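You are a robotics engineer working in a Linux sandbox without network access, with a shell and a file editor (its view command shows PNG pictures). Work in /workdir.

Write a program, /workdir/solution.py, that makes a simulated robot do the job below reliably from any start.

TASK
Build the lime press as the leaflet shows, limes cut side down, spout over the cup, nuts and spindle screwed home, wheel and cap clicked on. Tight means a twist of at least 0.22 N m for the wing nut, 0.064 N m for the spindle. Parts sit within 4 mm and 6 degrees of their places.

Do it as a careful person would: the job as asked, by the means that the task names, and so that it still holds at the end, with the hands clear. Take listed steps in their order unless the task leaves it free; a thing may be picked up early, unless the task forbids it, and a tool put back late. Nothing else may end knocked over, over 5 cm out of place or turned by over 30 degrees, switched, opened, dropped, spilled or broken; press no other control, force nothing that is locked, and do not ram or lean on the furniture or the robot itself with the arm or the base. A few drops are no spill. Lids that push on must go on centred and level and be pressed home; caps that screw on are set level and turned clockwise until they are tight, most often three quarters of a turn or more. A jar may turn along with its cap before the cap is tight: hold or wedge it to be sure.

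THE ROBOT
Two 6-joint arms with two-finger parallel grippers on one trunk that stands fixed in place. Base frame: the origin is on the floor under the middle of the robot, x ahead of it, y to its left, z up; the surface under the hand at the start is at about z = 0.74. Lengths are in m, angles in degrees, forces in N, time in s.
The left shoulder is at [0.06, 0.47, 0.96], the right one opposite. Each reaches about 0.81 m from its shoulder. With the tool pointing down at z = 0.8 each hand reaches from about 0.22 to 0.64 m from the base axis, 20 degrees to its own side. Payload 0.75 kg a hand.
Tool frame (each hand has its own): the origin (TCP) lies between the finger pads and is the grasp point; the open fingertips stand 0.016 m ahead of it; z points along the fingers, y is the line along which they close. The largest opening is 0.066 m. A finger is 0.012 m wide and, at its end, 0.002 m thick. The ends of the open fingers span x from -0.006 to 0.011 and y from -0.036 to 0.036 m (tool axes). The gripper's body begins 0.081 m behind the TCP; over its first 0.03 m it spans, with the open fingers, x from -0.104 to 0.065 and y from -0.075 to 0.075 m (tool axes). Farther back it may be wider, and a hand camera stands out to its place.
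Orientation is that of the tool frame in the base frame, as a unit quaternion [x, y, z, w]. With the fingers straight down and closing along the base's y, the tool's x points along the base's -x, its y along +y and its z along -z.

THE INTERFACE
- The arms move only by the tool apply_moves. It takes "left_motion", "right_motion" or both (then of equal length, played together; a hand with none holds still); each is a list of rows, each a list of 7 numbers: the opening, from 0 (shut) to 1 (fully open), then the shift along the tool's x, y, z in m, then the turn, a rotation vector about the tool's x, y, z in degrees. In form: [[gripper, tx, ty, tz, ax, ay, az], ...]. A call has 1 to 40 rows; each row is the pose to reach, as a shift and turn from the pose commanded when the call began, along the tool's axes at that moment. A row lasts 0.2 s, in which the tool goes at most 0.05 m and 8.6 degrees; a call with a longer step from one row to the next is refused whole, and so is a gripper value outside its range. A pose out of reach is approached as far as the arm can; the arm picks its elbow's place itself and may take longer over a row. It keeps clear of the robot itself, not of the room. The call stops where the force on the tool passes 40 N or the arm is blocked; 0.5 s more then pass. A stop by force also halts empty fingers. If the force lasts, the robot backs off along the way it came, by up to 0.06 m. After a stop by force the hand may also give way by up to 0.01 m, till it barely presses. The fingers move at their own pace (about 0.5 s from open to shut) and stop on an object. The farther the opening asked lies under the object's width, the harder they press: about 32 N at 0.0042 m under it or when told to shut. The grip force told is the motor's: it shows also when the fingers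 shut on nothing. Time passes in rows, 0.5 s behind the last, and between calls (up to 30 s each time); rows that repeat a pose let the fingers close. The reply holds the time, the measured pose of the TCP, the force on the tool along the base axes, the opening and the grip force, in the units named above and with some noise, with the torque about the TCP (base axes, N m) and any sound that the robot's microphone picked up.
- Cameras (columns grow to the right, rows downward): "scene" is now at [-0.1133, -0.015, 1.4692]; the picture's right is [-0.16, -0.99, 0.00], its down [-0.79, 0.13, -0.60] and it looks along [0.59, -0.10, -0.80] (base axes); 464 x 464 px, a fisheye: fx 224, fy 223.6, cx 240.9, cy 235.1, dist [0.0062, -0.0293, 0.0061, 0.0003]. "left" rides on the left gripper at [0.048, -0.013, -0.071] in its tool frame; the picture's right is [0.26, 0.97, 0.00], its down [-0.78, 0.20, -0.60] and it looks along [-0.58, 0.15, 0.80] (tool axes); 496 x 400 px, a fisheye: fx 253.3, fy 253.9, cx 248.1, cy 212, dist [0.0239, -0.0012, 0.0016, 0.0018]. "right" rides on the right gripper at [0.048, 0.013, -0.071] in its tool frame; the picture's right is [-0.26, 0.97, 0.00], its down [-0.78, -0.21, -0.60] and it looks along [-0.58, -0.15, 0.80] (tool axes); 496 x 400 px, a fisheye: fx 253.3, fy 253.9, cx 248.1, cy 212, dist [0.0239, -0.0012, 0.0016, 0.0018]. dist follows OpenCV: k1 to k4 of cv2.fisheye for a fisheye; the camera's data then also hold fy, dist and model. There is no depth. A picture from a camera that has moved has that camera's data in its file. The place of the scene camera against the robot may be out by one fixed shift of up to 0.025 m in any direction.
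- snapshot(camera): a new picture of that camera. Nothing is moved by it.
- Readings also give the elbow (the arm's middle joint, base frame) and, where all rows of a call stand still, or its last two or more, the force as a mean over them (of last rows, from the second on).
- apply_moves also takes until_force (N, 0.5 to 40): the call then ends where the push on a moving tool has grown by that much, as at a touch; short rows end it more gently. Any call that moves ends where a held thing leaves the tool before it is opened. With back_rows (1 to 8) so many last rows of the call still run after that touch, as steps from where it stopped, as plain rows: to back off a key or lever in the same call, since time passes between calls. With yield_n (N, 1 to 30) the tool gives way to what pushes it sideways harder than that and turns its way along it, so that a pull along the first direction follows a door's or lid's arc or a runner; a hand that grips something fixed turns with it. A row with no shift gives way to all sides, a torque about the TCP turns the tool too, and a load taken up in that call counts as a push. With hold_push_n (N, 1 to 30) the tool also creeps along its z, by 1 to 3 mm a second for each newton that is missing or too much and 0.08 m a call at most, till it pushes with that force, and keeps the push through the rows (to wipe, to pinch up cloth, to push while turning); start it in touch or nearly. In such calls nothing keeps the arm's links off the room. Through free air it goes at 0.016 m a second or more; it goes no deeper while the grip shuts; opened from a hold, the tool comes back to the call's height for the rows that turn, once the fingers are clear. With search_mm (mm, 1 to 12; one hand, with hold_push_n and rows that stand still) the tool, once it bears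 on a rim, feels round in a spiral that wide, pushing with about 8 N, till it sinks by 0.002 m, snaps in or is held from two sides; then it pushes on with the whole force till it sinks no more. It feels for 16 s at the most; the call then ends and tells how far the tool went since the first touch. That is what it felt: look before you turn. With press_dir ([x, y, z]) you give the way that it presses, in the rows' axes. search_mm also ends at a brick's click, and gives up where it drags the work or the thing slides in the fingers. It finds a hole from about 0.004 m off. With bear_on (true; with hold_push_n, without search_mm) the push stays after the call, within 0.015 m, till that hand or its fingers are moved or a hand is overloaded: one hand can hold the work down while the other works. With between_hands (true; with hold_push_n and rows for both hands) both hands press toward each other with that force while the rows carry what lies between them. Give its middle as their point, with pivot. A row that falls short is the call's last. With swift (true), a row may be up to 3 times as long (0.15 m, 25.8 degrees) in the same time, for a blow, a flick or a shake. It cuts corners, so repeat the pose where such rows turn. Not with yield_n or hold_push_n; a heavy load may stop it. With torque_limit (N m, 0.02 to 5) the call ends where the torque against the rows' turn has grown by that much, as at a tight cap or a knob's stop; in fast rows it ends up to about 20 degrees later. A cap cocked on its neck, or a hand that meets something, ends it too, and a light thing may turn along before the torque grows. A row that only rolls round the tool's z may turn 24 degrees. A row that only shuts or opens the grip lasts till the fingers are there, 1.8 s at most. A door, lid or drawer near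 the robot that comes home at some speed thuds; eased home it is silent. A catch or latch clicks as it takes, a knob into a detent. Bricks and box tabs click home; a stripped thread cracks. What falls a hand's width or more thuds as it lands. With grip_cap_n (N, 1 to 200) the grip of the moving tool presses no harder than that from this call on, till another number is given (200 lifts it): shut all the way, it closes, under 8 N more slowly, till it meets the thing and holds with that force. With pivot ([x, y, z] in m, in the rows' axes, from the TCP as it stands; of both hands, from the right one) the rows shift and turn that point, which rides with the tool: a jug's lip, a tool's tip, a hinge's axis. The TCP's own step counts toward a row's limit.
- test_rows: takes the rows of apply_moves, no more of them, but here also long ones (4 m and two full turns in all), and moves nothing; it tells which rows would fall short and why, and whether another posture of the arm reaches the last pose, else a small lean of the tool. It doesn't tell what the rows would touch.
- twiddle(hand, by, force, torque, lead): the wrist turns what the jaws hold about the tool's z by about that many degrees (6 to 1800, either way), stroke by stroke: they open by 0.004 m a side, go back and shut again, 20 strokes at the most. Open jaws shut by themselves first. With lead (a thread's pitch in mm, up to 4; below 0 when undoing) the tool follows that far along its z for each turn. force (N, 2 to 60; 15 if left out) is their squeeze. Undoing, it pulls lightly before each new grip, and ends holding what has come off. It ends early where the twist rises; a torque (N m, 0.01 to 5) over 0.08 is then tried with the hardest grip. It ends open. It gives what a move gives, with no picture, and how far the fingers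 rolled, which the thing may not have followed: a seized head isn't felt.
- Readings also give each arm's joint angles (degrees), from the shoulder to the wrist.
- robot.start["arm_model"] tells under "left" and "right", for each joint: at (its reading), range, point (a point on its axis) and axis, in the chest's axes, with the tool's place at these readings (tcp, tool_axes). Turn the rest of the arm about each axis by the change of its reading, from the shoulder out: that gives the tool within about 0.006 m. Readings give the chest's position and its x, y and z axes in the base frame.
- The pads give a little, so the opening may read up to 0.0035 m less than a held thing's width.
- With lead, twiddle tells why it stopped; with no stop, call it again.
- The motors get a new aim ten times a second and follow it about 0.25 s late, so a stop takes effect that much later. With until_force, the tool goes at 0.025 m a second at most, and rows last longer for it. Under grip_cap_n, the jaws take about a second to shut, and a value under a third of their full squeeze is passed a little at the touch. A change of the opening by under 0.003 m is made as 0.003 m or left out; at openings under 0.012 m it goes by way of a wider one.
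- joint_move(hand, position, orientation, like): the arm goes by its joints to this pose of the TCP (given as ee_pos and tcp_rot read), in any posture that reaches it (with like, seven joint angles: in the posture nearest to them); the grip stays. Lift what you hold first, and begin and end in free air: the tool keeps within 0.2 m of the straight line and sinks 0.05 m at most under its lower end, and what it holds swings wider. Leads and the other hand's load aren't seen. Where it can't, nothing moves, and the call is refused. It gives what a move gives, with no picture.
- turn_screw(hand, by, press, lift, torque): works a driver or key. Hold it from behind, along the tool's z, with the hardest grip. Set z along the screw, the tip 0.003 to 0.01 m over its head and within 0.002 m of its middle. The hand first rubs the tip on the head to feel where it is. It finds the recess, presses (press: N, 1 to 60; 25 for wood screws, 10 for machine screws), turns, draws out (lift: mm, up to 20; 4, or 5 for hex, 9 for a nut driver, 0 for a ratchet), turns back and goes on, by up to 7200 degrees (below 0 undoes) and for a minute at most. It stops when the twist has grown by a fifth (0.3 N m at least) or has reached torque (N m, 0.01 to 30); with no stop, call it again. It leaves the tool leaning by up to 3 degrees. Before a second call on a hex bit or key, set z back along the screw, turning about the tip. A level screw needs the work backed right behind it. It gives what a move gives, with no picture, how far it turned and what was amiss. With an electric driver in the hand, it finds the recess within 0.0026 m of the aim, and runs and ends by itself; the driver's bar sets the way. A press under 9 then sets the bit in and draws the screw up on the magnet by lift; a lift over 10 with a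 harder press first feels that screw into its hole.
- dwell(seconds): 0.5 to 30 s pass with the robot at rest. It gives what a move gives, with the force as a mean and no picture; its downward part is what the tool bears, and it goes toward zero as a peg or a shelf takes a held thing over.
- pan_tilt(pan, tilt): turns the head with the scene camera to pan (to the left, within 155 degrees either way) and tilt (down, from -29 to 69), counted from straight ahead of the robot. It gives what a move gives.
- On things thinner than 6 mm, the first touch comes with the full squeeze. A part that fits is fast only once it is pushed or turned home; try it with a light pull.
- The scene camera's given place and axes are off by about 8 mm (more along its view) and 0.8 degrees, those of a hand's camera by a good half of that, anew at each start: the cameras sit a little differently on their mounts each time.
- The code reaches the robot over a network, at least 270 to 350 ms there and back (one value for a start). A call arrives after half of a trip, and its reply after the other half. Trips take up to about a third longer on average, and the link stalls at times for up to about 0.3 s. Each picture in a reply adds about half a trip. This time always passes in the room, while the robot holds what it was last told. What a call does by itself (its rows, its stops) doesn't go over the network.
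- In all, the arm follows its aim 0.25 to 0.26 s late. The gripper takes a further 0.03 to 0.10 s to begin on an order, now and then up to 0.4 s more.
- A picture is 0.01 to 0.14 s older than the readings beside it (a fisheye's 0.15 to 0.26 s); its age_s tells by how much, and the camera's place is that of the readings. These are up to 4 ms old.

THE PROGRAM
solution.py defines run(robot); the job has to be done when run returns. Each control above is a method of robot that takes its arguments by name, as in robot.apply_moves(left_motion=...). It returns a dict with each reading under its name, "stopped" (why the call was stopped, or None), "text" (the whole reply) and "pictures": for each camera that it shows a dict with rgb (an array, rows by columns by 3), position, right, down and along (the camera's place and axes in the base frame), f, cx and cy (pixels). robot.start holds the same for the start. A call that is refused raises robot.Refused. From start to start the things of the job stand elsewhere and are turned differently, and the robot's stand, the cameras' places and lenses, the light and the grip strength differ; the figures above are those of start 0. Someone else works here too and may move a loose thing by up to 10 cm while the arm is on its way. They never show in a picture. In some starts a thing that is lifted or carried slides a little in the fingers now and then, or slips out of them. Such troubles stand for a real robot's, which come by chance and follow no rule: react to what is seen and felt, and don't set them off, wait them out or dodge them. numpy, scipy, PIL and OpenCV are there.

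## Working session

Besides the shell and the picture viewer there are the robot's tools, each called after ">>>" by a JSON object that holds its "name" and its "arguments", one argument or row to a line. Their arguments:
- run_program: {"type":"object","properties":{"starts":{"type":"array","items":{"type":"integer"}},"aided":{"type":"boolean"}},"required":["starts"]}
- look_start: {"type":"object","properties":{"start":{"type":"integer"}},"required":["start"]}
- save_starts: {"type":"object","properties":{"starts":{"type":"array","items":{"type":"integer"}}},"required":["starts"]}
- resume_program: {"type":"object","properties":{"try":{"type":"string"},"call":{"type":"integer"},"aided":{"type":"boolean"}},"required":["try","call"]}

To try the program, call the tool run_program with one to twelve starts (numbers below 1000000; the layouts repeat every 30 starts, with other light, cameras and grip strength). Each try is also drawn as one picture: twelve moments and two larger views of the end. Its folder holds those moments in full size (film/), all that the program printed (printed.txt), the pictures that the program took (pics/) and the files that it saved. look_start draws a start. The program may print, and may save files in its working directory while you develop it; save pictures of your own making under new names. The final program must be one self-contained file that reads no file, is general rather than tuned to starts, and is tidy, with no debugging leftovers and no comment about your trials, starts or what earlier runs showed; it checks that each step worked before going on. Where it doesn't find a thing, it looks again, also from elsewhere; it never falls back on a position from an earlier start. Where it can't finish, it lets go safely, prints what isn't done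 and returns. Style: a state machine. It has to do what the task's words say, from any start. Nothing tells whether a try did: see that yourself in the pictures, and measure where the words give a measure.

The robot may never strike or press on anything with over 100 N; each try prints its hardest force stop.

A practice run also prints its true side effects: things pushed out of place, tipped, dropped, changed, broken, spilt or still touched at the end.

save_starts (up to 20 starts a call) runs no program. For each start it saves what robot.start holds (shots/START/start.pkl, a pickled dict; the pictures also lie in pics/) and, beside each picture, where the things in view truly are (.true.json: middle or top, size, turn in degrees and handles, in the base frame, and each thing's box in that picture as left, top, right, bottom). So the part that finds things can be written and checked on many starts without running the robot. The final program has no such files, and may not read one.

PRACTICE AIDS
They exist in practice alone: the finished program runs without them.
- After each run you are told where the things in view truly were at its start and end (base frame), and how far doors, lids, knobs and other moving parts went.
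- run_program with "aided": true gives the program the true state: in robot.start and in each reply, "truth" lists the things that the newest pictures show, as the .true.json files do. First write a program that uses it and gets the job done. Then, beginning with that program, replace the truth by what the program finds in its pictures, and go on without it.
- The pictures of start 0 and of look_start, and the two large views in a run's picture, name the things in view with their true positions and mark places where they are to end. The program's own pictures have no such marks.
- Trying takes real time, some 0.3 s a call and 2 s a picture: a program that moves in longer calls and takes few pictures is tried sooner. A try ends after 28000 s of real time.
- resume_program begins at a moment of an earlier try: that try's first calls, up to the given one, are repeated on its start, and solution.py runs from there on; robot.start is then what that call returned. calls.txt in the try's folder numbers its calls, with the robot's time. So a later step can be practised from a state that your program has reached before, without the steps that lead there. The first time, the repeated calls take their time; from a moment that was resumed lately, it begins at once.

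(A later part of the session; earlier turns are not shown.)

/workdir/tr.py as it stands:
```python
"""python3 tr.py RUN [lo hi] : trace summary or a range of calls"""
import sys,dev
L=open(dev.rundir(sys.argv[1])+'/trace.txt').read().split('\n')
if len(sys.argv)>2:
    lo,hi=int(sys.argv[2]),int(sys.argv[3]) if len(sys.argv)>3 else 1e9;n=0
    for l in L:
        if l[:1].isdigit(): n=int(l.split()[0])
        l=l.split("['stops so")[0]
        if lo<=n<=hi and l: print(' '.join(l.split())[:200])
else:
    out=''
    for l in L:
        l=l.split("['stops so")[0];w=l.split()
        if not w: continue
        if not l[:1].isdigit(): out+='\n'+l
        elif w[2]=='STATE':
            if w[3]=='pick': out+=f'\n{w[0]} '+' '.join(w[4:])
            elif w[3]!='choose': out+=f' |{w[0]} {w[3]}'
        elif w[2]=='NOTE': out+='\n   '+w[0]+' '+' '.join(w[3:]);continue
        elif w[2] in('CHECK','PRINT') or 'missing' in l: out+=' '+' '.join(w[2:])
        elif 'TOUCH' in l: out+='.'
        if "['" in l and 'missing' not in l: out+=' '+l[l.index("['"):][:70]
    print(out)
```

View /workdir/runs/038_start38/film.png

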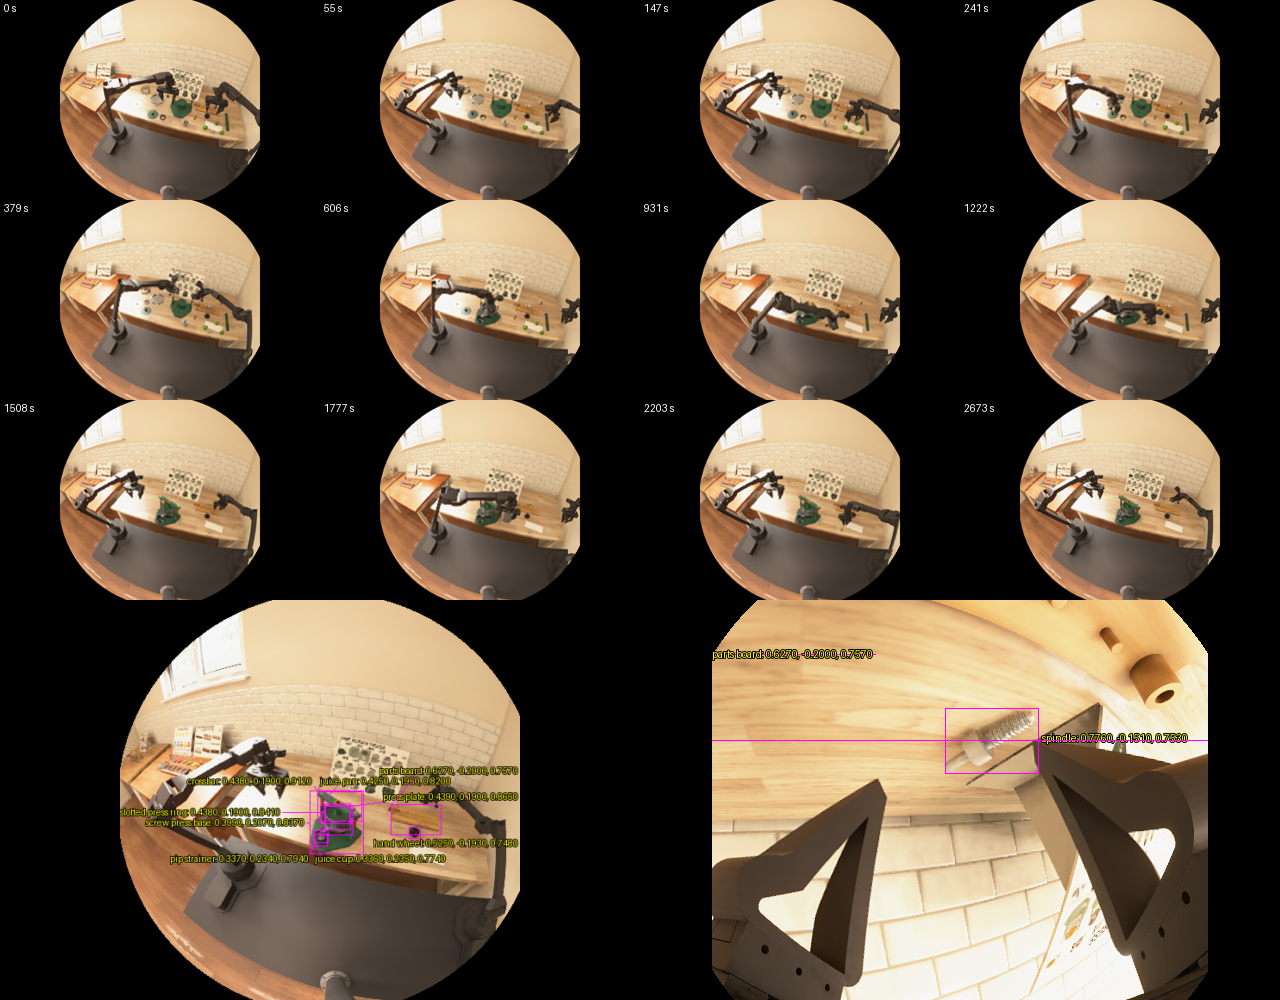

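```bash
cd /workdir; cat tmp/dry2_2.txt | tail -5; python3 tr.py 038 1030 1080
```

```text
21: plateL || [0.37 0.16] 134 nutR50 nutR60 spindleR45 spindleL50 34 69s
22: panL plateL || [0.42 0.2 ] 158 cupR nutR60 nutR50 spindleL45 35 92s
23: panL plateL || [0.46 0.2 ] 150 nutR50 nutR50 spindleL45 33 88s
24: panL plateL || [0.43 0.2 ] 152 cupR sleeveR50 nutR50 nutR50 spindleL45 36 93s
25: missing ['cap'] strainerL || [0.33 0.12] -90 nutR50 spindleL45 32 62s
1030 2529s/1983 l 1 [435.5 186.2 880.7] err [-0.3 -1.2 0.1] [ 0.1 -0. -0.1] F [-7.6 5.5 -0.4] op36.7
1031 2530s/1983 l 1 [435.5 186.2 880.7] err [-0.5 -0.8 -0.4] [ 0.1 -0. 0. ] F [-7.4 6.1 -1.1] op36.7
1032 2531s/1984 l 1 [435.5 186.2 880.7] err [-0.7 1.1 -0.1] [-0.1 0.1 0.3] F [-4.2 1.9 1.7] op36.7
1033 2533s/1984 l 1 [435.5 186.2 880.7] err [-0.7 1.1 -0.2] [-0.1 0.1 -0. ] F [ 5.3 -3. -3.1] op36.7
1034 2534s/1985 l 1 [435.5 186.2 880.7] err [-0.6 1. -0.3] [-0.1 0.1 -0. ] F [ 7. -5.5 -1.7] op36.7
1035 2535s/1987 l open 24.0 -> 24.0 sq1 moved [ 0.2 -0.1 -0.1]
1036 2537s/1988 l open 37.0 -> 37.0 sq0 moved [ 0.3 -0.1 -0.2]
1037 2538s/1989 l 3 [436.1 185.7 906.3] err [ 0.1 -1. 1. ] [ 0.2 -0.1 -0. ] F [ 0.7 -0.5 -4.9] op37.0
1037 2538s/1989 STATE choose
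1037 2538s/1989 STATE centre
1038 2543s/1992 l 18 [447.7 197.1 946. ] err [ 0.6 0.7 -2.1] [-0.1 -0.1 0.2] F [ 1.6 -0.8 3.3] op66.0
1040 2548s/1995 l 15 [385.6 221.8 922.9] err [ 2.1 -1.6 1.2] [ 0.3 0.3 -0. ] F [-0.5 0.7 3.7] op66.0
1041 2548s/1996 fit base [1039, 1041] 0.54 [-0. 0.1 -0.1] [ 0. -0. 0.] 0.2s
1041 2548s/1996 fit ring [1039, 1041] 0.59 [ 0.1 -0.1 0.1] [ 0. 0.1 -0. ] 0.1s
1041 2548s/1997 fit plate [1039, 1041] 0.45 [-0.5 0.6 0.7] [-0. 0.1 0. ] 0.1s
1041 2548s/1997 CENTRE ring[-0.5 -0.4 0.9] plate[-0.8 -0.7 1.7]
1041 2548s/1997 STATE choose
1041 2548s/1999 STATE pick right spindle stage w9 lean70
1042 2556s/2003 l 15 [ 300. 400. 1030.] err [ 2.2 0.6 -2.1] [ 0.1 -0.3 -0.1] F [ 0.5 0.1 -3.9] op66.0
1043 2563s/2006 r 24 [ 627. -239.8 816. ] err [ 1.8 1.1 -2.4] [-0. 0. 0.1] F [-0.4 -0.5 2.4] op66.0
1044 2563s/2007 fit spindle [1044] 0.11 [ 0.2 -2.9 -0.7] [ 1.2 1. -3.3] 0.1s
1045 2565s/2008 r 4 [ 655.9 -242.6 801. ] err [ 0.3 -3.1 1.1] [ 0.3 -0. -0.1] F [-9.3 -2.8 2.2] op23.1
1046 2565s/2009 fit spindle [1044, 1046] 0.13 [-0.7 3.9 0.4] [ 2.8 2.1 -7.7] 0.1s
1046 2565s/2009 PRINT pick: the spindle isn't where it should be
1046 2565s/2009 STATE recover right spindle stage w9 lean70
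1047 2568s/2010 r 4 [ 653.2 -241.9 829.3] err [-0.4 -0.8 4.2] [0.3 0.1 0.2] F [ 4.3 1.3 -5.2] op23.1
1047 2568s/2010 STATE choose
1047 2568s/2010 STATE search
1048 2574s/2012 r 21 [ 599. -243.8 860.2] err [ 0.1 -0. 2.6] [-0.1 0.1 0.1] F [11.2 5.3 -2.4] op66.0
1050 2577s/2015 r 9 [ 638.7 -275.8 860.2] err [ 0.4 -2.2 -1.1] [-0.1 -0. 0.1] F [-5.4 -1.3 1.7] op66.0
1051 2577s/2016 STATE locate
1051 2577s/2017 [('board', 0.32), ('pan', 0.32)] missing []
1051 2577s/2017 STATE choose
1051 2577s/2018 STATE pick right spindle stage w9 lean70
1052 2584s/2020 r 10 [ 648.7 -241.3 812.6] err [-1.2 1. -2.8] [ 0.5 -0.1 -0.3] F [1.5 0.6 3.2] op66.0
1053 2584s/2021 fit spindle [1053] 0.39 [-1.7 -1.3 2.1] [-0.1 4. -0.3] 0.1s
1054 2587s/2023 r 5 [ 677.6 -236.4 797.6] err [0.5 4.7 2.7] [-0.8 0.4 0.1] F [-11.3 -4.1 2.6] op23.3
1055 2587s/2023 fit spindle [1053, 1055] 0.35 [ 0.1 0.2 -0.2] [0.1 0.1 0.1] 0.1s
1056 2589s/2024 r 1 [ 674.9 -235.3 794.7] err [-1.3 0.6 2.6] [ 0.1 -0.1 0. ] F [ 3.6 2.2 -4.1] op23.3
1057 2591s/2026 r 4 [ 674.9 -235.3 776.9] err [-0.7 -2.3 -1.1] [ 0.6 -0.1 -0.3] F [-0.2 -0.2 2.4] op23.3
1058 2592s/2027 r 1 [ 674.9 -235.3 776.9] err [-0.1 -2.2 -1. ] [-0. -0.2 -0.1] F [-12.8 -4.3 2.3] op23.3
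1059 2593s/2027 r 1 [ 674.9 -235.3 776.9] err [1.9 1.9 1.9] [-0.1 0.2 -0.1] F [12.8 4.7 -4.6] op23.3
1060 2594s/2028 r 1 [ 674.9 -235.3 776.9] err [1. 0.1 0.4] [-0. 0.1 0.1] F [-1. 1. -4.6] op23.3
1061 2596s/2028 r 2 TOUCH [ 674.9 -235.3 772.9] err [-0.2 -4. -2.2] [ 0.8 -0.1 0.1] F [-2.3 -1. 3.7] op23.3
1062 2597s/2029 r open 0.0 -> 0.0 sq24 moved [-0.2 0.4 0.8]
1062 2597s/2029 PRINT pick: the spindle isn't gripped
1062 2597s/2029 STATE recover right spindle stage w9 lean70
1063 2600s/2030 r open 7.0 -> 5.9 sq0 moved [0.1 0.1 0. ]
1064 2601s/2031 r 4 [ 677.2 -235. 805.9] err [1.7 2.4 3.7] [-0.5 0.4 0.2] F [ 1.5 0. -5.2] op5.9
1064 2601s/2031 STATE choose
1064 2601s/2033 STATE pick right spindle stage w9 lean90
1065 2606s/2035 r 6 [ 649.1 -234.3 812.2] err [-0.1 2.3 1.5] [-0.3 -0.1 0.1] F [12.8 6.4 -4.5] op66.0
1066 2606s/2036 fit spindle [1066] 0.11 [ 4.5 -1.8 1.6] [0. 2.5 4.3] 0.1s
1067 2608s/2037 r 3 [ 675. -232.2 797.2] err [ 2. 2.9 -0.4] [-0.3 -0.1 -0.3] F [-9.2 -4.9 3.1] op23.1
1068 2608s/2038 fit spindle [1066, 1068] 0.07 [-1.3 -2.8 -0.1] [-0. 2.8 5. ] 0.1s
1068 2608s/2038 PRINT pick: the spindle isn't where it should be
1068 2608s/2038 STATE recover right spindle stage w9 lean90
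1069 2610s/2039 r 4 [ 672.4 -234.4 826.2] err [-0.2 -0.2 0.5] [0.1 0.1 0.4] F [10. 5.9 -4.7] op23.1
1069 2610s/2039 STATE choose
1069 2610s/2039 STATE search
1070 2615s/2041 r 15 [ 616. -242.7 852.7] err [0.5 0.4 3. ] [ 0.1 0.3 -0.1] F [11.7 6. -2.7] op65.8
1072 2619s/2043 r 9 [ 655.7 -274.7 852.7] err [-0.5 -0.4 -1.5] [-0.1 -0.1 0.3] F [-14.5 -2.4 0.9] op65.8
1073 2619s/2044 STATE locate
1073 2619s/2048 [('board', 0.32), ('pan', 0.32), ('spindle', 0.32)] missing []
1073 2619s/2048 STATE choose
1073 2619s/2049 PRINT choose: the spindle can't be brought to its place as it seems to lie
1073 2619s/2049 STATE recover
1074 2626s/2052 r 4 [ 655.9 -275.1 884.3] err [ 1. -0.2 4. ] [-0.4 0.2 0.3] F [ 3.2 0.3 -4.1] op65.8
1074 2626s/2052 STATE choose
1074 2626s/2052 STATE search
1075 2629s/2053 r 11 [ 685. -200.5 829.9] err [-3.5 2.1 -1.8] [-0.2 -0.5 -0. ] F [0.6 0.8 2.2] op65.8
1077 2632s/2054 r 5 [ 706.7 -228. 829.9] err [ 2.2 -0.9 -0.1] [0. 0.1 0.3] F [-7.1 -1.6 2.4] op65.8
1078 2632s/2055 STATE locate
1078 2632s/2056 [('board', 0.32), ('pan', 0.32), ('spindle', 0.32)] missing []
1078 2632s/2056 STATE choose
1078 2632s/2057 PRINT choose: the spindle can't be brought to its place as it seems to lie
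1078 2632s/2057 STATE recover
1079 2637s/2059 r 4 [ 706. -229.8 858.6] err [ 4. -0.1 2.9] [0. 0.8 0.4] F [ 2.5 1.1 -5.8] op65.8
1079 2637s/2059 STATE choose
1079 2637s/2059 STATE search
1080 2639s/2060 r 5 [ 684.9 -201.6 829.9] err [-1.2 2.3 -1.4] [-0.1 -0.3 0.2] F [ 0.9 -0.5 3.2] op65.8
```

```bash
cd /workdir; cat src/80_job.py
```

```text
# ---------------------------------------------------------------- the job, as a state machine

SURVEY = [(0.30, 0.40, 0.96, 0, 0, 0), (0.45, 0.43, 0.87, 35, 0, -20), (0.54, 0.40, 0.96, 0, 12, 0),
          (0.42, 0.36, 0.90, -95, 0, 0), (0.47, 0.24, 1.0, -15, 8, 0), (0.36, 0.27, 0.99, -30, -15, 20),
          (0.30, 0.12, 1.0, -20, 0, 0), (0.36, 0.04, 1.02, -50, 25, 0)]
EVERYTHING = [name for name in KINDS for _ in range(COUNTS.get(name, 1))]
AROUND = np.array([(1, 0, 0), (0, 1, 0), (-0.6, 0, 0), (0, -1, 0)]) * 0.13
HOPS = np.array([(0, 0), (0, 0), (1, 0), (-1, 0), (0, 1), (0, -1), (2, 0), (-2, 0),
                 (1, 1), (-1, -1), (1, -1), (-1, 1)]) * 0.9 * MM
MOST_TROUBLES, MOST_TRIES, MOST_NUDGES = 30, 5, 4


class Job(Cell):
    """Each state does one step, checks it and returns the next state."""

    def __init__(self, robot):
        super().__init__(robot)
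        self.views, self.leads, self.transfer, self.way = [], [], None, None
        self.lost, self.rejected, self.pan_in_doubt, self.sure = None, None, False, SURE
        self.troubles, self.nudges, self.tries, self.mishaps, self.doubts = 0, 0, Counter(), Counter(), []

    def run(self):
        state = self.survey
        while state:
            state = self.step(state)

    def step(self, state):
        try:
            return state()
        except (Failed, self.robot.Refused, ValueError, IndexError) as trouble:
            print(f"{state.__name__}: {trouble}")
            self.troubles, self.pan_in_doubt = self.troubles + 1, bool(self.transfer and self.transfer.seat)
            if isinstance(trouble, Lost) and not trouble.thing.seat:
                self.forget(trouble.thing)
            if self.transfer:
                self.mishaps[self.transfer.arm, self.transfer.grasp] += 1
            excess = self.troubles - MOST_TROUBLES
            return self.recover if excess < 4 else self.abandon if excess == 4 else self.report

    def recover(self):
        """Gets the hands clear after trouble and puts down what is still held."""
        for arm in self.arms:
            if arm.grip == 0 and not self.held:
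                arm.set_opening(arm.opening + 2 * TIGHT_GAP)
            if arm.tool[2, 3] < TABLE + 0.26:
                self.lift(arm, 0.03)
        if not self.held:
            return self.choose
        terrain = self.terrain()
        staging = staging_frames(self.held, self.arms, terrain.maps[0] > 0, self.area)
        self.transfer = plan_put_down(self.transfer, terrain, staging)
        return self.put_down

    def abandon(self):
        """Lowers what is still held until it bears on something and lets go of it there."""
        if self.held:
            self.bear_down(self.transfer.arm, 0.35, step=8 * MM)
            self.let_go(self.transfer.arm, TIGHT_GAP, 0.05)
        return self.finish

    def forget(self, thing):
        """Notes where to look for a thing that is gone: at its place, around there, and all over the table."""
        self.things.remove(thing)
        self.lost, self.rejected, self.sure = thing, None, SURE
        spot = thing.middle - max(self.terrain().gaps(thing.middle), 0) * Z
        self.leads = [[spot, spot], np.array([*spot[:2], TABLE]) + AROUND, self.all_over()]

    def all_over(self):
        (x0, y0), (_, y1) = self.area
        return [np.array([x, y, TABLE]) for y in np.linspace(y0 + 0.05, y1 - 0.1, 6) for x in (x0 + 0.07, x0 + 0.28)]

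    def search(self):
        """Takes new pictures of the next places where missing things may be; each time a fainter fit will do."""
        self.views, self.sure = [], max(self.sure - 0.025, DOUBTFUL + 0.01)
        for spot in self.leads.pop(0):
            self.views += self.look_at(spot, 0.22, 1, [view.frame[:3, 2] for view in self.views[-1:]])
        return self.locate

    def missing(self):
        names = list(EVERYTHING)
        for thing in self.things:
            names.remove(thing.name)
        return names

    def survey(self):
        """Looks the table over with both hand cameras and calibrates the arms by these pictures."""
        for arm in self.arms:
            arm.jump(arm.solve(parking(arm)))
        self.views = []
        for arm in self.arms:
            for x, y, z, yaw, lean, roll in SURVEY:
                if z > 0.98 > arm.tool[2, 3]:
                    self.go(arm, shifted(arm.tool, 0.08 * Z), 0.02, rest=0)
                axes = pointing_down(yaw * arm.sign * DEG, lean * DEG, roll * arm.sign * DEG)
                self.go(arm, pose((x, y * arm.sign, z), axes), 0.03, rest=3)
                self.views.append(arm.look())
            self.go(arm, parking(arm), 0.03)
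        calibrate(self.arms, self.views)
        self.area[0, 0] = table_edge(self.views)
        return self.locate

    def locate(self):
        """Finds what is missing in the latest views and takes a close look at what is doubtful."""
        area = np.array([[self.area[0, 0] - 0.03, WORK_AREA[0, 1]], WORK_AREA[1]])
        if self.lost and self.views:
            self.find_again(self.lost)
        found = find(self.missing(), self.views, self.things, area) if self.views else []
        first = not self.things
        self.things += found
        if first and found:
            sideways = np.concatenate([thing.points[:, 1] for thing in found])
            self.area = np.array([[self.area[0, 0], sideways.min()], [0.76, sideways.max() + 0.17]])
            self.leads = [self.all_over()]
        for thing in found:
            if thing.score < 0.3 and thing.name not in (*FIXTURES, "base") and self.inspect(thing) < self.sure:
                self.things.remove(thing)
        for thing in self.things:
            if thing.seat and "base" in [thing.name for thing in found]:
                thing.frame = thing.seat.on(self.base)
        return self.choose

    def find_again(self, thing):
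        """Looks for a lost thing where it was last and in its seat."""
        self.lost, seat = None, self.next_seat()
        rivals = [thing]
        if seat and seat.name == thing.name and self.named("base"):
            rivals.append(Thing(thing.name, seat.on(self.base)))
        scores = [(explore if thing.kind.small else judge)(rival, self.views, self.things) for rival in rivals]
        if max(scores) > self.sure:
            self.things.append(rivals[np.argmax(scores)])

    def next_seat(self):
        return next((seat for seat in SEATS if not any(thing.seat is seat for thing in self.things)), None)

    def choose(self):
        """Decides on the next step."""
        self.transfer = None
        if self.pan_in_doubt and not any(bar.seat for bar in self.named("crossbar")):
            for pan in self.named("pan"):
                pan.seat = None
        seat, self.pan_in_doubt = self.next_seat(), False
        if seat is None or self.troubles > MOST_TROUBLES or self.tries[seat] >= MOST_TRIES:
            return self.finish
        for thing in self.named(seat.name) if self.named("base") else []:
            if not thing.seat and (state := self.finish_seating(thing, seat)):
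                return state
        if self.leads and set(self.missing()) - set(FIXTURES):
            return self.search
        loose = [thing for thing in self.named(seat.name) if not thing.seat]
        if not loose or not self.named("base"):
            self.tries[seat] += 2
            self.leads = [self.all_over()]
            return self.search
        if self.nudges and seat.name in ("sleeve", "spindle"):
            return self.centre
        if seat is SEATS[0] and (state := self.clear_site()):
            return state
        return self.plan(min(loose, key=lambda thing: length(seat.offset(thing, self.base))), seat)

    def clear_site(self):
        """The next step, if one is left, of those that come before building: the base is brought within reach, and
        parts that are in its way, or that the growing press would cut off from the arms, are moved."""
        base, arms = self.base, self.arms
        loose = [thing for thing in self.things if thing.name not in (*FIXTURES, "base")]
        for thing in loose:
            settle(thing, self.things)
        if self.way is None and not np.isfinite(base_awkwardness(base.frame, arms[0])):
            self.way = plan_drag(base, self.things, arms, self.area)
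        for thing in loose:
            later = terrain_in_turn(thing.name, base.frame if self.way is None else self.way[-1], self.things, arms)
            cut_off = self.tries[thing.name] < MOST_TRIES and not can_take(thing, arms, later)
            in_the_way = self.way is not None and swept(self.way, thing.points).any()
            if in_the_way or cut_off and can_take(thing, arms, self.terrain(thing)):
                self.tries[thing.name] += 1
                return self.plan(thing, next(seat for seat in SEATS if seat.name == thing.name), later)
        return None if self.way is None else self.drag

    def finish_seating(self, thing, seat):
        """The state that goes on with a thing that is already about in its seat, if there is one."""
        offset = seat.offset(thing, self.base)
        if length(offset[:2]) > 5 or thing.frame[2, 2] < 0.96:
            return None
        if thing.name in THREADS and offset[2] < seat.entry:
            state = self.regrip
        elif abs(offset[2]) < 4 and thing is not self.rejected:
            state = self.check
        elif abs(offset[2]) < 3 and thing.name == "pan":
            state = self.turn_pan
        else:
            return None
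        self.tries[seat] += state != self.check
        self.transfer = Transfer(self.arms[0], thing, seat)
        return state

    def plan(self, thing, seat, later=None):
        """Plans a thing's next transfer: toward its seat, or to where it can wait to be taken in a later terrain."""
        if thing.name == "pan":
            self.sight_spout(thing)
        settle(thing, self.things)
        terrain = self.terrain(thing)
        taken = (terrain.maps[0] > 0) | (self.way is not None and swept_cells(self.way))
        staging = staging_frames(thing, self.arms, taken, self.area)
        if later:
            staging = staging[within_reach(thing.name, staging, self.arms, later)]
        self.transfer = plan_transfer(thing, seat, self.base, self.arms, terrain, staging, self.mishaps, not later)
        return self.pick

    def drag(self):
        """Slides the base by its two rods to where the left arm reaches all of it from above."""
        way, self.way, base = self.way, None, self.base
        _, holds = rod_holds(way, self.arms, self.terrain(base))
        if holds is None:
            raise Failed("the rods can't be reached")
        tools = []
        for arm, hold in zip(self.arms, holds):
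            arm.grip = 0.5
            self.travel(arm, shifted(base.frame @ hold, 0.05 * Z), alone=arm is self.arms[0])
            self.track_press([arm.look()], freedom(8, 3, 0.7, 2))
            tools.append(base.frame @ hold)
        for arm, tool in zip(self.arms, tools):
            self.ease(arm, tool, (8, 0), 1.5 * MM)
            arm.shut()
        stopped = any(abs(arm.opening - 7.6 * MM) > 3 * MM for arm in self.arms)
        steps = slide(way[0], way[-1], 30) @ inverse(way[0])
        steps = np.array([steps[0]] * 4 + [*steps] + [steps[-1]] * 3)
        steps[1:-1, 2, 3] += np.minimum(0.005 * np.minimum(np.arange(1, 36), np.arange(35, 0, -1) * 2), 0.018)
        stopped = stopped or move_both(self.arms, [steps @ tool for tool in tools])
        if not stopped:
            base.frame = way[-1]
        for arm in self.arms:
            arm.set_opening(0.03)
        for arm in self.arms:
            self.go(arm, shifted(arm.tool, 0.05 * Z))
        self.track_press([self.arms[0].look()], freedom(20, 3, 0.7, 8))
        self.park(self.arms[1])
        return self.choose

    def pick(self):
        self.grip()
        self.lift(self.transfer.arm, 0.025, 0.008)
        return self.insert if self.transfer.seat else self.put_down

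    def approach(self, shift=np.zeros(3)):
        """Looks at the thing from two places and sets the open fingers about it; gives the hand's pose."""
        arm, thing, grasp = self.transfer.arm, self.transfer.thing, self.transfer.grasp
        hold, planned = self.transfer.start_turn @ grasp.tool, thing.frame
        tool = shifted(planned @ hold, shift)
        over = (thing.points[:, 2].max() - carry(tool, FINGER_END * MM * Z)[2] + 0.01) * Z
        terrain, q = self.terrain(thing), arm.solve(tool)[None]
        gap = max(np.linspace(TIGHT_GAP, FINGER_GAP, 4), key=lambda gap: min(
            gap, (terrain.room(arm, q, hand_points(opening_for(grasp, gap)))[0] + 2) * MM))
        spin, aloft, fits = (0.3, 0.08, 1) if thing.name == "pan" else (8, 0, 2)
        spreads = [freedom(8, 2, 0.5, spin), freedom(8, 4, 8, spin)][:fits]
        arm.grip, arm.snapped = 1.0, False
        self.travel(arm, self.beside(arm, shifted(tool, over), 0.015, aloft))
        views = [arm.look()]
        if refit(thing, views, self.things, *spreads, upright=True) < SEEN:
            thing.frame = planned
        arm.grip = opening_for(grasp, gap) / FULL_OPENING
        self.go(arm, shifted(tool, over + (thing.frame - planned)[:3, 3] * [1, 1, 0]), rest=3, level_first=True)
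        views.append(arm.look())
        spreads = [freedom(3, 2.5, 0.5, spin), freedom(4, 4, 6, spin)][:fits]
        if refit(thing, views, self.things, *spreads, upright=True) < SEEN:
            thing.frame = planned
            raise Lost(thing)
        tool = shifted(thing.frame @ hold, shift)
        self.ease(arm, tool, [over[2] / MM - 4], max(gap - 2.5 * MM - length(shift), 1 * MM), 0.004)
        self.ease(arm, tool, [4], 1.3 * MM, 0.004)
        self.touch(arm, tool)
        return tool

    def grip(self):
        arm, thing, grasp = self.transfer.arm, self.transfer.thing, self.transfer.grasp
        self.approach()
        before = arm.tool
        arm.shut(SQUEEZES.get(thing.name, FULL_SQUEEZE))
        if not grasp.holds(arm, 7 * MM if thing.name == "lime" else 4 * MM):
            raise Failed(f"the {thing.name} isn't gripped")
        self.in_hand = inverse(before) @ thing.frame @ self.transfer.start_turn
        self.in_hand[1, 3] -= carry(self.in_hand, carry(grasp.tool, (PAD_MIDDLE * MM, 0, 0.01)))[1]
        self.held, self.gripped, self.rejected, thing.seat = thing, self.in_hand, None, None

    def let_go(self, arm, gap, rise):
        """Opens the fingers a little and draws the hand straight up."""
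        thing, self.held = self.held, None
        thing.frame = arm.tool @ self.in_hand
        arm.set_opening(min(max(arm.opening, self.transfer.grasp.width) + 2 * gap, FULL_OPENING))
        self.go(arm, shifted(arm.tool, rise * Z), 0.01, rest=3)

    def put_down(self):
        """Sets the held thing on a free place of the table."""
        arm, thing, goal = self.transfer.arm, self.held, self.transfer.goal
        self.travel(arm, shifted(goal @ inverse(self.in_hand), 0.025 * Z))
        self.look_past_held(arm)
        tool = goal @ inverse(self.in_hand)
        self.ease(arm, tool, [6], 3 * MM, 0.005)
        self.touch(arm, shifted(tool, -1.5 * MM * Z))
        self.let_go(arm, TIGHT_GAP, 0.04)
        thing.frame = goal
        if refit(thing, [arm.look()], self.things, freedom(5, 2, 4, 10)) < SEEN:
            raise Lost(thing)
        return self.choose

    def aim_at_seat(self, views, spread):
        """The frame that the held thing is to get, by fresh fits of the press and of the part it goes into."""
        seat = self.transfer.seat
        self.track_press(views, spread)
        goal = seat.on(self.base) @ self.transfer.end_turn
        for guide in self.named(seat.guide):
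            home, top = guide.seat.on(self.base), guide.kind.corners[:, 2].max() * Z
            start = guide.frame = pose(carry(guide.frame, top), swung(guide.frame[:3, :3], home[:3, 2])) @ pose(-top)
            if refit(guide, views, self.besides(self.held), freedom(1.5, 0.7, 0.3, 0.3)) < SURE:
                guide.frame = start
            goal[:2, 3] += (carry(guide.frame, top) - carry(home, top))[:2]
        return goal

    def insert(self):
        """Brings the held thing over its seat, lines it up by sight and lowers it in."""
        arm, thing, seat = self.transfer.arm, self.held, self.transfer.seat

        def tool(height, shift=np.zeros(3)):
            return goal @ pose(height * MM * Z) @ inverse(self.in_hand) @ pose(shift)

        self.tries[seat] += 1
        goal = seat.on(self.base) @ self.transfer.end_turn
        self.travel(arm, self.beside(arm, tool(seat.entry + 10), 0.018))
        views = [self.look_past_held(arm)]
        goal = self.aim_at_seat(views, freedom(8, 4, 0.7, 2))
        probe = max(seat.release, seat.entry - 5)
        for count, hop in enumerate(HOPS):
            shift = np.array([*hop, 0])
            self.go(arm, tool(seat.entry + 9), 0.008, rest=3, level_first=count == 0)
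            views = [views[0], self.look_past_held(arm)]
            goal = self.aim_at_seat(views, freedom(1.5, 1.5, 0.4, 0.5))
            self.ease(arm, tool(seat.entry, shift), (5.5, 2.5), seat.play * 0.55 * MM)
            home = tool(seat.release - 1, shift)
            self.touch(arm, tool(probe - 1, shift))
            if self.height_over(goal, arm) < (seat.entry + probe) / 2 * MM or arm.snapped:
                break
        else:
            raise Failed(f"the {thing.name} doesn't go in")
        if thing.name in THREADS:
            self.bear_down(arm, probe * MM)
            askew = self.in_hand @ GRASPS[thing.name][0].tool
            in_line = length(askew[:3, 3]) < 3.5 * MM and angle_between(askew[:3, 2], Z) < 6 * DEG
            return self.screw if in_line else self.regrip
        if probe > seat.release:
            self.touch(arm, home, 0.005)
        if thing.name in PUSH_FITS:
            return self.click
        self.let_go(arm, RELEASE_GAP if thing.name == "lime" else TIGHT_GAP, (seat.entry - seat.release + 25) * MM)
        return self.check

    def height_over(self, goal, arm):
        """How high the held thing is over a frame, counting what it has given way in the fingers on the way down."""
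        thing, was, score = self.held, self.in_hand, self.held.score
        self.look_past_held(arm)
        if thing.score < min(0.55 * score, SEEN):
            raise Failed(f"the {thing.name} has shifted in the fingers")
        feet = thing.kind.corners[thing.kind.corners[:, 2] < 1.5 * MM]
        before, after = inverse(goal) @ arm.tool @ np.array([was, self.in_hand])
        return before[2, 3] + max((carry(after, feet) - carry(before, feet))[:, 2].max() - 1 * MM, 0)

    def turn_pan(self):
        """Takes the seated pan by its spout and swings that over the cup."""
        arm, pan, seat = self.transfer.arm, self.transfer.thing, self.transfer.seat
        costs, _ = grasp_costs(arm, "spout", slide(pan.frame, seat.on(self.base), 3), self.terrain(pan))
        self.transfer.grasp = GRASPS["spout"][costs.max(0).argmin()]
        self.grip()
        tools = slide(pan.frame, pose(pan.frame[:3, 3], self.base.frame[:3, :3]), 15) @ inverse(self.in_hand)
        self.move(arm, arm.solve(tools), rest=2, free=False)
        self.let_go(arm, TIGHT_GAP, 0.05)
        return self.check

    def centre(self):
        """Looks whether the ring or the plate, which lie loose, has crept off the press's axis."""
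        arm, self.nudges = self.arms[0], self.nudges - 1
        views = self.look_at(carry(self.base.frame, 0.12 * Z), 0.16)
        self.track_press(views, freedom(3, 2, 0.5, 1))
        for name, hold in NUDGES.items():
            thing = self.named(name)[0]
            before = thing.frame
            if refit(thing, views, self.things, freedom(4, 1, 0.5, 0.3), upright=True) < SURE:
                thing.frame = before
            way = (thing.seat.on(self.base) - thing.frame)[:3, 3] * [1, 1, 0]
            goal, terrain = shifted(thing.frame, way), self.terrain(thing)
            costs, turns = grasp_costs(arm, hold, goal[None], terrain, FINGER_GAP, along=unit(way))
            best = costs[0].argmin()
            if length(way) > 1.6 * MM and np.isfinite(costs[0, best]):
                self.transfer = Transfer(arm, thing, thing.seat, GRASPS[hold][best], symmetries(hold)[turns[0, best]])
                return self.nudge
        self.nudges = 0
        return self.choose

    def nudge(self):
        """Pushes a loose part onto the axis by closing the fingers, without a squeeze, where it should be."""
        arm, thing, seat, grasp = self.transfer.arm, self.transfer.thing, self.transfer.seat, self.transfer.grasp
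        tool = self.approach((seat.on(self.base) - thing.frame)[:3, 3] * [1, 1, 0])
        self.ease(arm, tool, [0], 0.7 * MM)
        for gap in (0.5 * MM, FINGER_GAP):
            arm.set_opening(opening_for(grasp, gap))
        self.lift(arm, 0.025)
        thing.frame[:2, 3] = seat.on(self.base)[:2, 3]
        return self.choose

    def click(self):
        """Pushes the held wheel or cap onto the spindle's pin until it snaps on."""
        arm, thing, seat = self.transfer.arm, self.held, self.transfer.seat
        self.bear_down(arm, 5 * MM, PUSH_FITS[thing.name], 3 * MM)
        arm.relax()
        if not arm.snapped:
            thing.frame = seat.on(self.base) @ pose(2 * MM * Z)
            score = refit(thing, [arm.look()], self.things, freedom(2, 4, 3, 1))
            if score < SURE or seat.offset(thing, self.base)[2] > 5:
                raise Failed(f"the {thing.name} doesn't go on")
            self.in_hand = inverse(arm.tool) @ thing.frame
        self.let_go(arm, TIGHT_GAP, 0.035)
        return self.check if arm.snapped else self.press

    def press(self):
        """Presses with the fingertips on a wheel or cap that the grip was too weak to push home."""
        arm, thing = self.transfer.arm, self.transfer.thing
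        refit(thing, [arm.look()], self.things, freedom(2, 4, 2, 1))
        top = np.array([*thing.middle[:2], thing.points[:, 2].max()])
        tool = pose(top, swung(arm.tool[:3, :3], -Z)) @ pose(np.array([-PAD_MIDDLE, 0, -FINGER_END]) * MM)
        arm.set_opening(13 * MM if thing.name == "wheel" else 0)
        self.ease(arm, tool, (14, 3), 0.7 * MM)
        self.bear_down(arm, 0.012, 34, 3 * MM)
        arm.relax()
        self.go(arm, shifted(arm.tool, 0.025 * Z))
        return self.check

    def regrip(self):
        """Takes hold, along its axis, of a part that stands in its thread."""
        arm, thing, seat = self.transfer.arm, self.transfer.thing, self.transfer.seat
        if self.held:
            self.let_go(arm, FINGER_GAP, 0.045)
        grasp, turns = GRASPS[thing.name][0], symmetries(thing.name)
        thing.frame[:3, :3] = swung(thing.frame[:3, :3], Z)
        rolls = arm.solve(thing.frame @ turns @ grasp.tool)[:, 5]
        self.transfer = Transfer(arm, thing, seat, grasp, turns[np.abs(rolls + 80 * DEG).argmin()])
        self.grip()
        return self.screw

    def screw(self):
        """Turns a nut or the spindle down its thread, stroke by stroke, until the twist tells that it is tight."""
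        arm, thing, grasp = self.transfer.arm, self.transfer.thing, self.transfer.grasp
        thread, self.held, twists = THREADS[thing.name], None, 0
        for count in range(thread.strokes):
            resisted = self.stroke(max(thread.sweep / 2 - arm.wanted[5], 0), 14 * DEG, thread.tight)
            if not grasp.holds(arm, 4 * MM):
                raise Failed(f"the {thing.name} isn't gripped")
            arm.grip = thread.opening / FULL_OPENING
            arm.roll(-np.pi * (arm.wanted[5] > 60 * DEG) if resisted else -thread.sweep, 23 * DEG)
            if resisted or count % 3 == 0:
                self.follow_thread(arm, thing, grasp)
            if resisted and self.stroke(70 * DEG, 2 * DEG, 1.5 * thread.tight):
                twists += 1
                if grasp.holds(arm, 1.4 * MM * twists):
                    arm.set_opening(thread.opening)
                    self.lift(arm, 0.03, rest=3)
                    return self.check
        raise Failed(f"the {thing.name} doesn't get tight")

    def stroke(self, angle, step, torque):
        """Shuts the fingers and turns a threaded part; tells whether the twist has grown by a torque."""
        arm, thing = self.transfer.arm, self.transfer.thing
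        lead, start, arm.grip = THREADS[thing.name].pitch / (2 * np.pi), arm.motor[5], 0
        stopped = arm.roll(angle, step, lead * angle, torque_limit=torque)
        turned = arm.motor[5] - start
        thing.frame = thing.frame @ pose(-lead * turned * Z, turn(Z, -turned))
        return bool(stopped)

    def follow_thread(self, arm, thing, grasp):
        """Looks how far a threaded part has got and sets the open fingers about it anew."""
        self.regain_aim(arm)
        views = [arm.look()]
        self.track_press(views, freedom(2, 1.5, 0.4, 0.5))
        thing.frame[:2, 3] = self.transfer.seat.on(self.base)[:2, 3]
        if refit(thing, views, self.things, freedom(1, 2, 0.5, 8), freedom(1, 3, 0.5, 30), upright=True) < SEEN:
            raise Failed(f"the {thing.name} isn't on its thread")
        tools = thing.frame @ symmetries(thing.name) @ grasp.tool
        tool = tools[(tools[:, :3, 0] @ arm.tool[:3, 0]).argmax()]
        for _ in range(3):
            self.go(arm, pose(tool[:3, 3], swung(tool[:3, :3], -Z)), 0.002, rest=1)
            if length((arm.tool - tool)[:3, 3]) < 1.6 * MM:
                break
        arm.relax()

    def check(self):
        """Looks whether the thing sits in its seat."""
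        arm, thing, seat = self.transfer.arm, self.transfer.thing, self.transfer.seat
        if thing.name == "pan":
            views = self.sight_spout(thing)
        elif self.transfer.grasp is None:
            views = self.look_at(thing.middle, 0.16)
        else:
            arm.set_opening(FULL_OPENING)
            views = [arm.look()]
            self.travel(arm, self.beside(arm, arm.tool, 0.005))
            views.append(arm.look())
        self.track_press(views, freedom(3, 2, 0.5, 1))
        goal = seat.on(self.base) @ self.transfer.end_turn
        if thing.name in THREADS:
            goal[:3, :3] = swung(thing.frame[:3, :3], goal[:3, 2])
        spreads = freedom(2, 1.2, 0.7, 1), freedom(5, 1.2 if thing.name == "lime" else 6, 6, 3)
        start = thing.frame = thing.frame if thing.name == "pan" else goal
        if refit(thing, views, self.things, *spreads, upright=True) < SEEN:
            thing.frame = start
            if refit(thing, self.look_at(thing.middle, 0.16), self.things, *spreads, upright=True) < SEEN:
                raise Lost(thing)
        off = inverse(goal) @ thing.frame
        miss = length(off[:3, 3] * ([0.8, 0.8, 0] if thing.name == "lime" else 1)) / (3 * MM)
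        miss = max(miss, length(rotation_vector(off[:3, :3]) * [1, 1, thing.name != "nut"]) / (4 * DEG))
        if thing.name in PUSH_FITS:
            miss = 0 if arm.snapped else max(miss, 1)
        if miss < 1 or miss < 2 and self.tries[seat] > 2:
            thing.seat, self.pan_in_doubt = seat, thing.name in ("sieve", "plate")
            self.nudges = MOST_NUDGES if thing.name in ("plate", "nut") else self.nudges
            self.doubts += [f"the {thing.name} may not be quite home"] * bool(miss >= 1)
        else:
            self.rejected = thing
        return self.choose

    def finish(self):
        for arm in self.arms:
            self.park(arm)
        return self.report

    def report(self):
        undone = [seat.name for seat in SEATS if not any(thing.seat is seat for thing in self.things)]
        print(*([f"not done: {', '.join(undone)}"] if undone else ["the press is built"]), *self.doubts, sep="; ")


def run(robot):
    Job(robot).run()
```

```bash
cd /workdir; python3 fitview.py 038 1044,1046,1053,1055,1066,1068 spindle 0.2; ls runs/038*/ | head -20; grep -n -i "spindle" runs/038*/printed.txt | head -20
```

```text
calls.txt
ck_100.pkl
ck_1002.pkl
ck_1006.pkl
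ck_1018.pkl
ck_1022.pkl
ck_1037.pkl
ck_1041.pkl
ck_1046.pkl
ck_1047.pkl
ck_1051.pkl
ck_1062.pkl
ck_1064.pkl
ck_1068.pkl
ck_1069.pkl
ck_107.pkl
ck_1073.pkl
ck_1074.pkl
ck_1078.pkl
ck_1079.pkl
5:pick: the spindle isn't where it should be
6:pick: the spindle isn't gripped
7:pick: the spindle isn't where it should be
8:choose: the spindle can't be brought to its place as it seems to lie
9:choose: the spindle can't be brought to its place as it seems to lie
10:choose: the spindle can't be brought to its place as it seems to lie
11:choose: the spindle can't be brought to its place as it seems to lie
12:choose: the spindle can't be brought to its place as it seems to lie
13:choose: the spindle can't be brought to its place as it seems to lie
```

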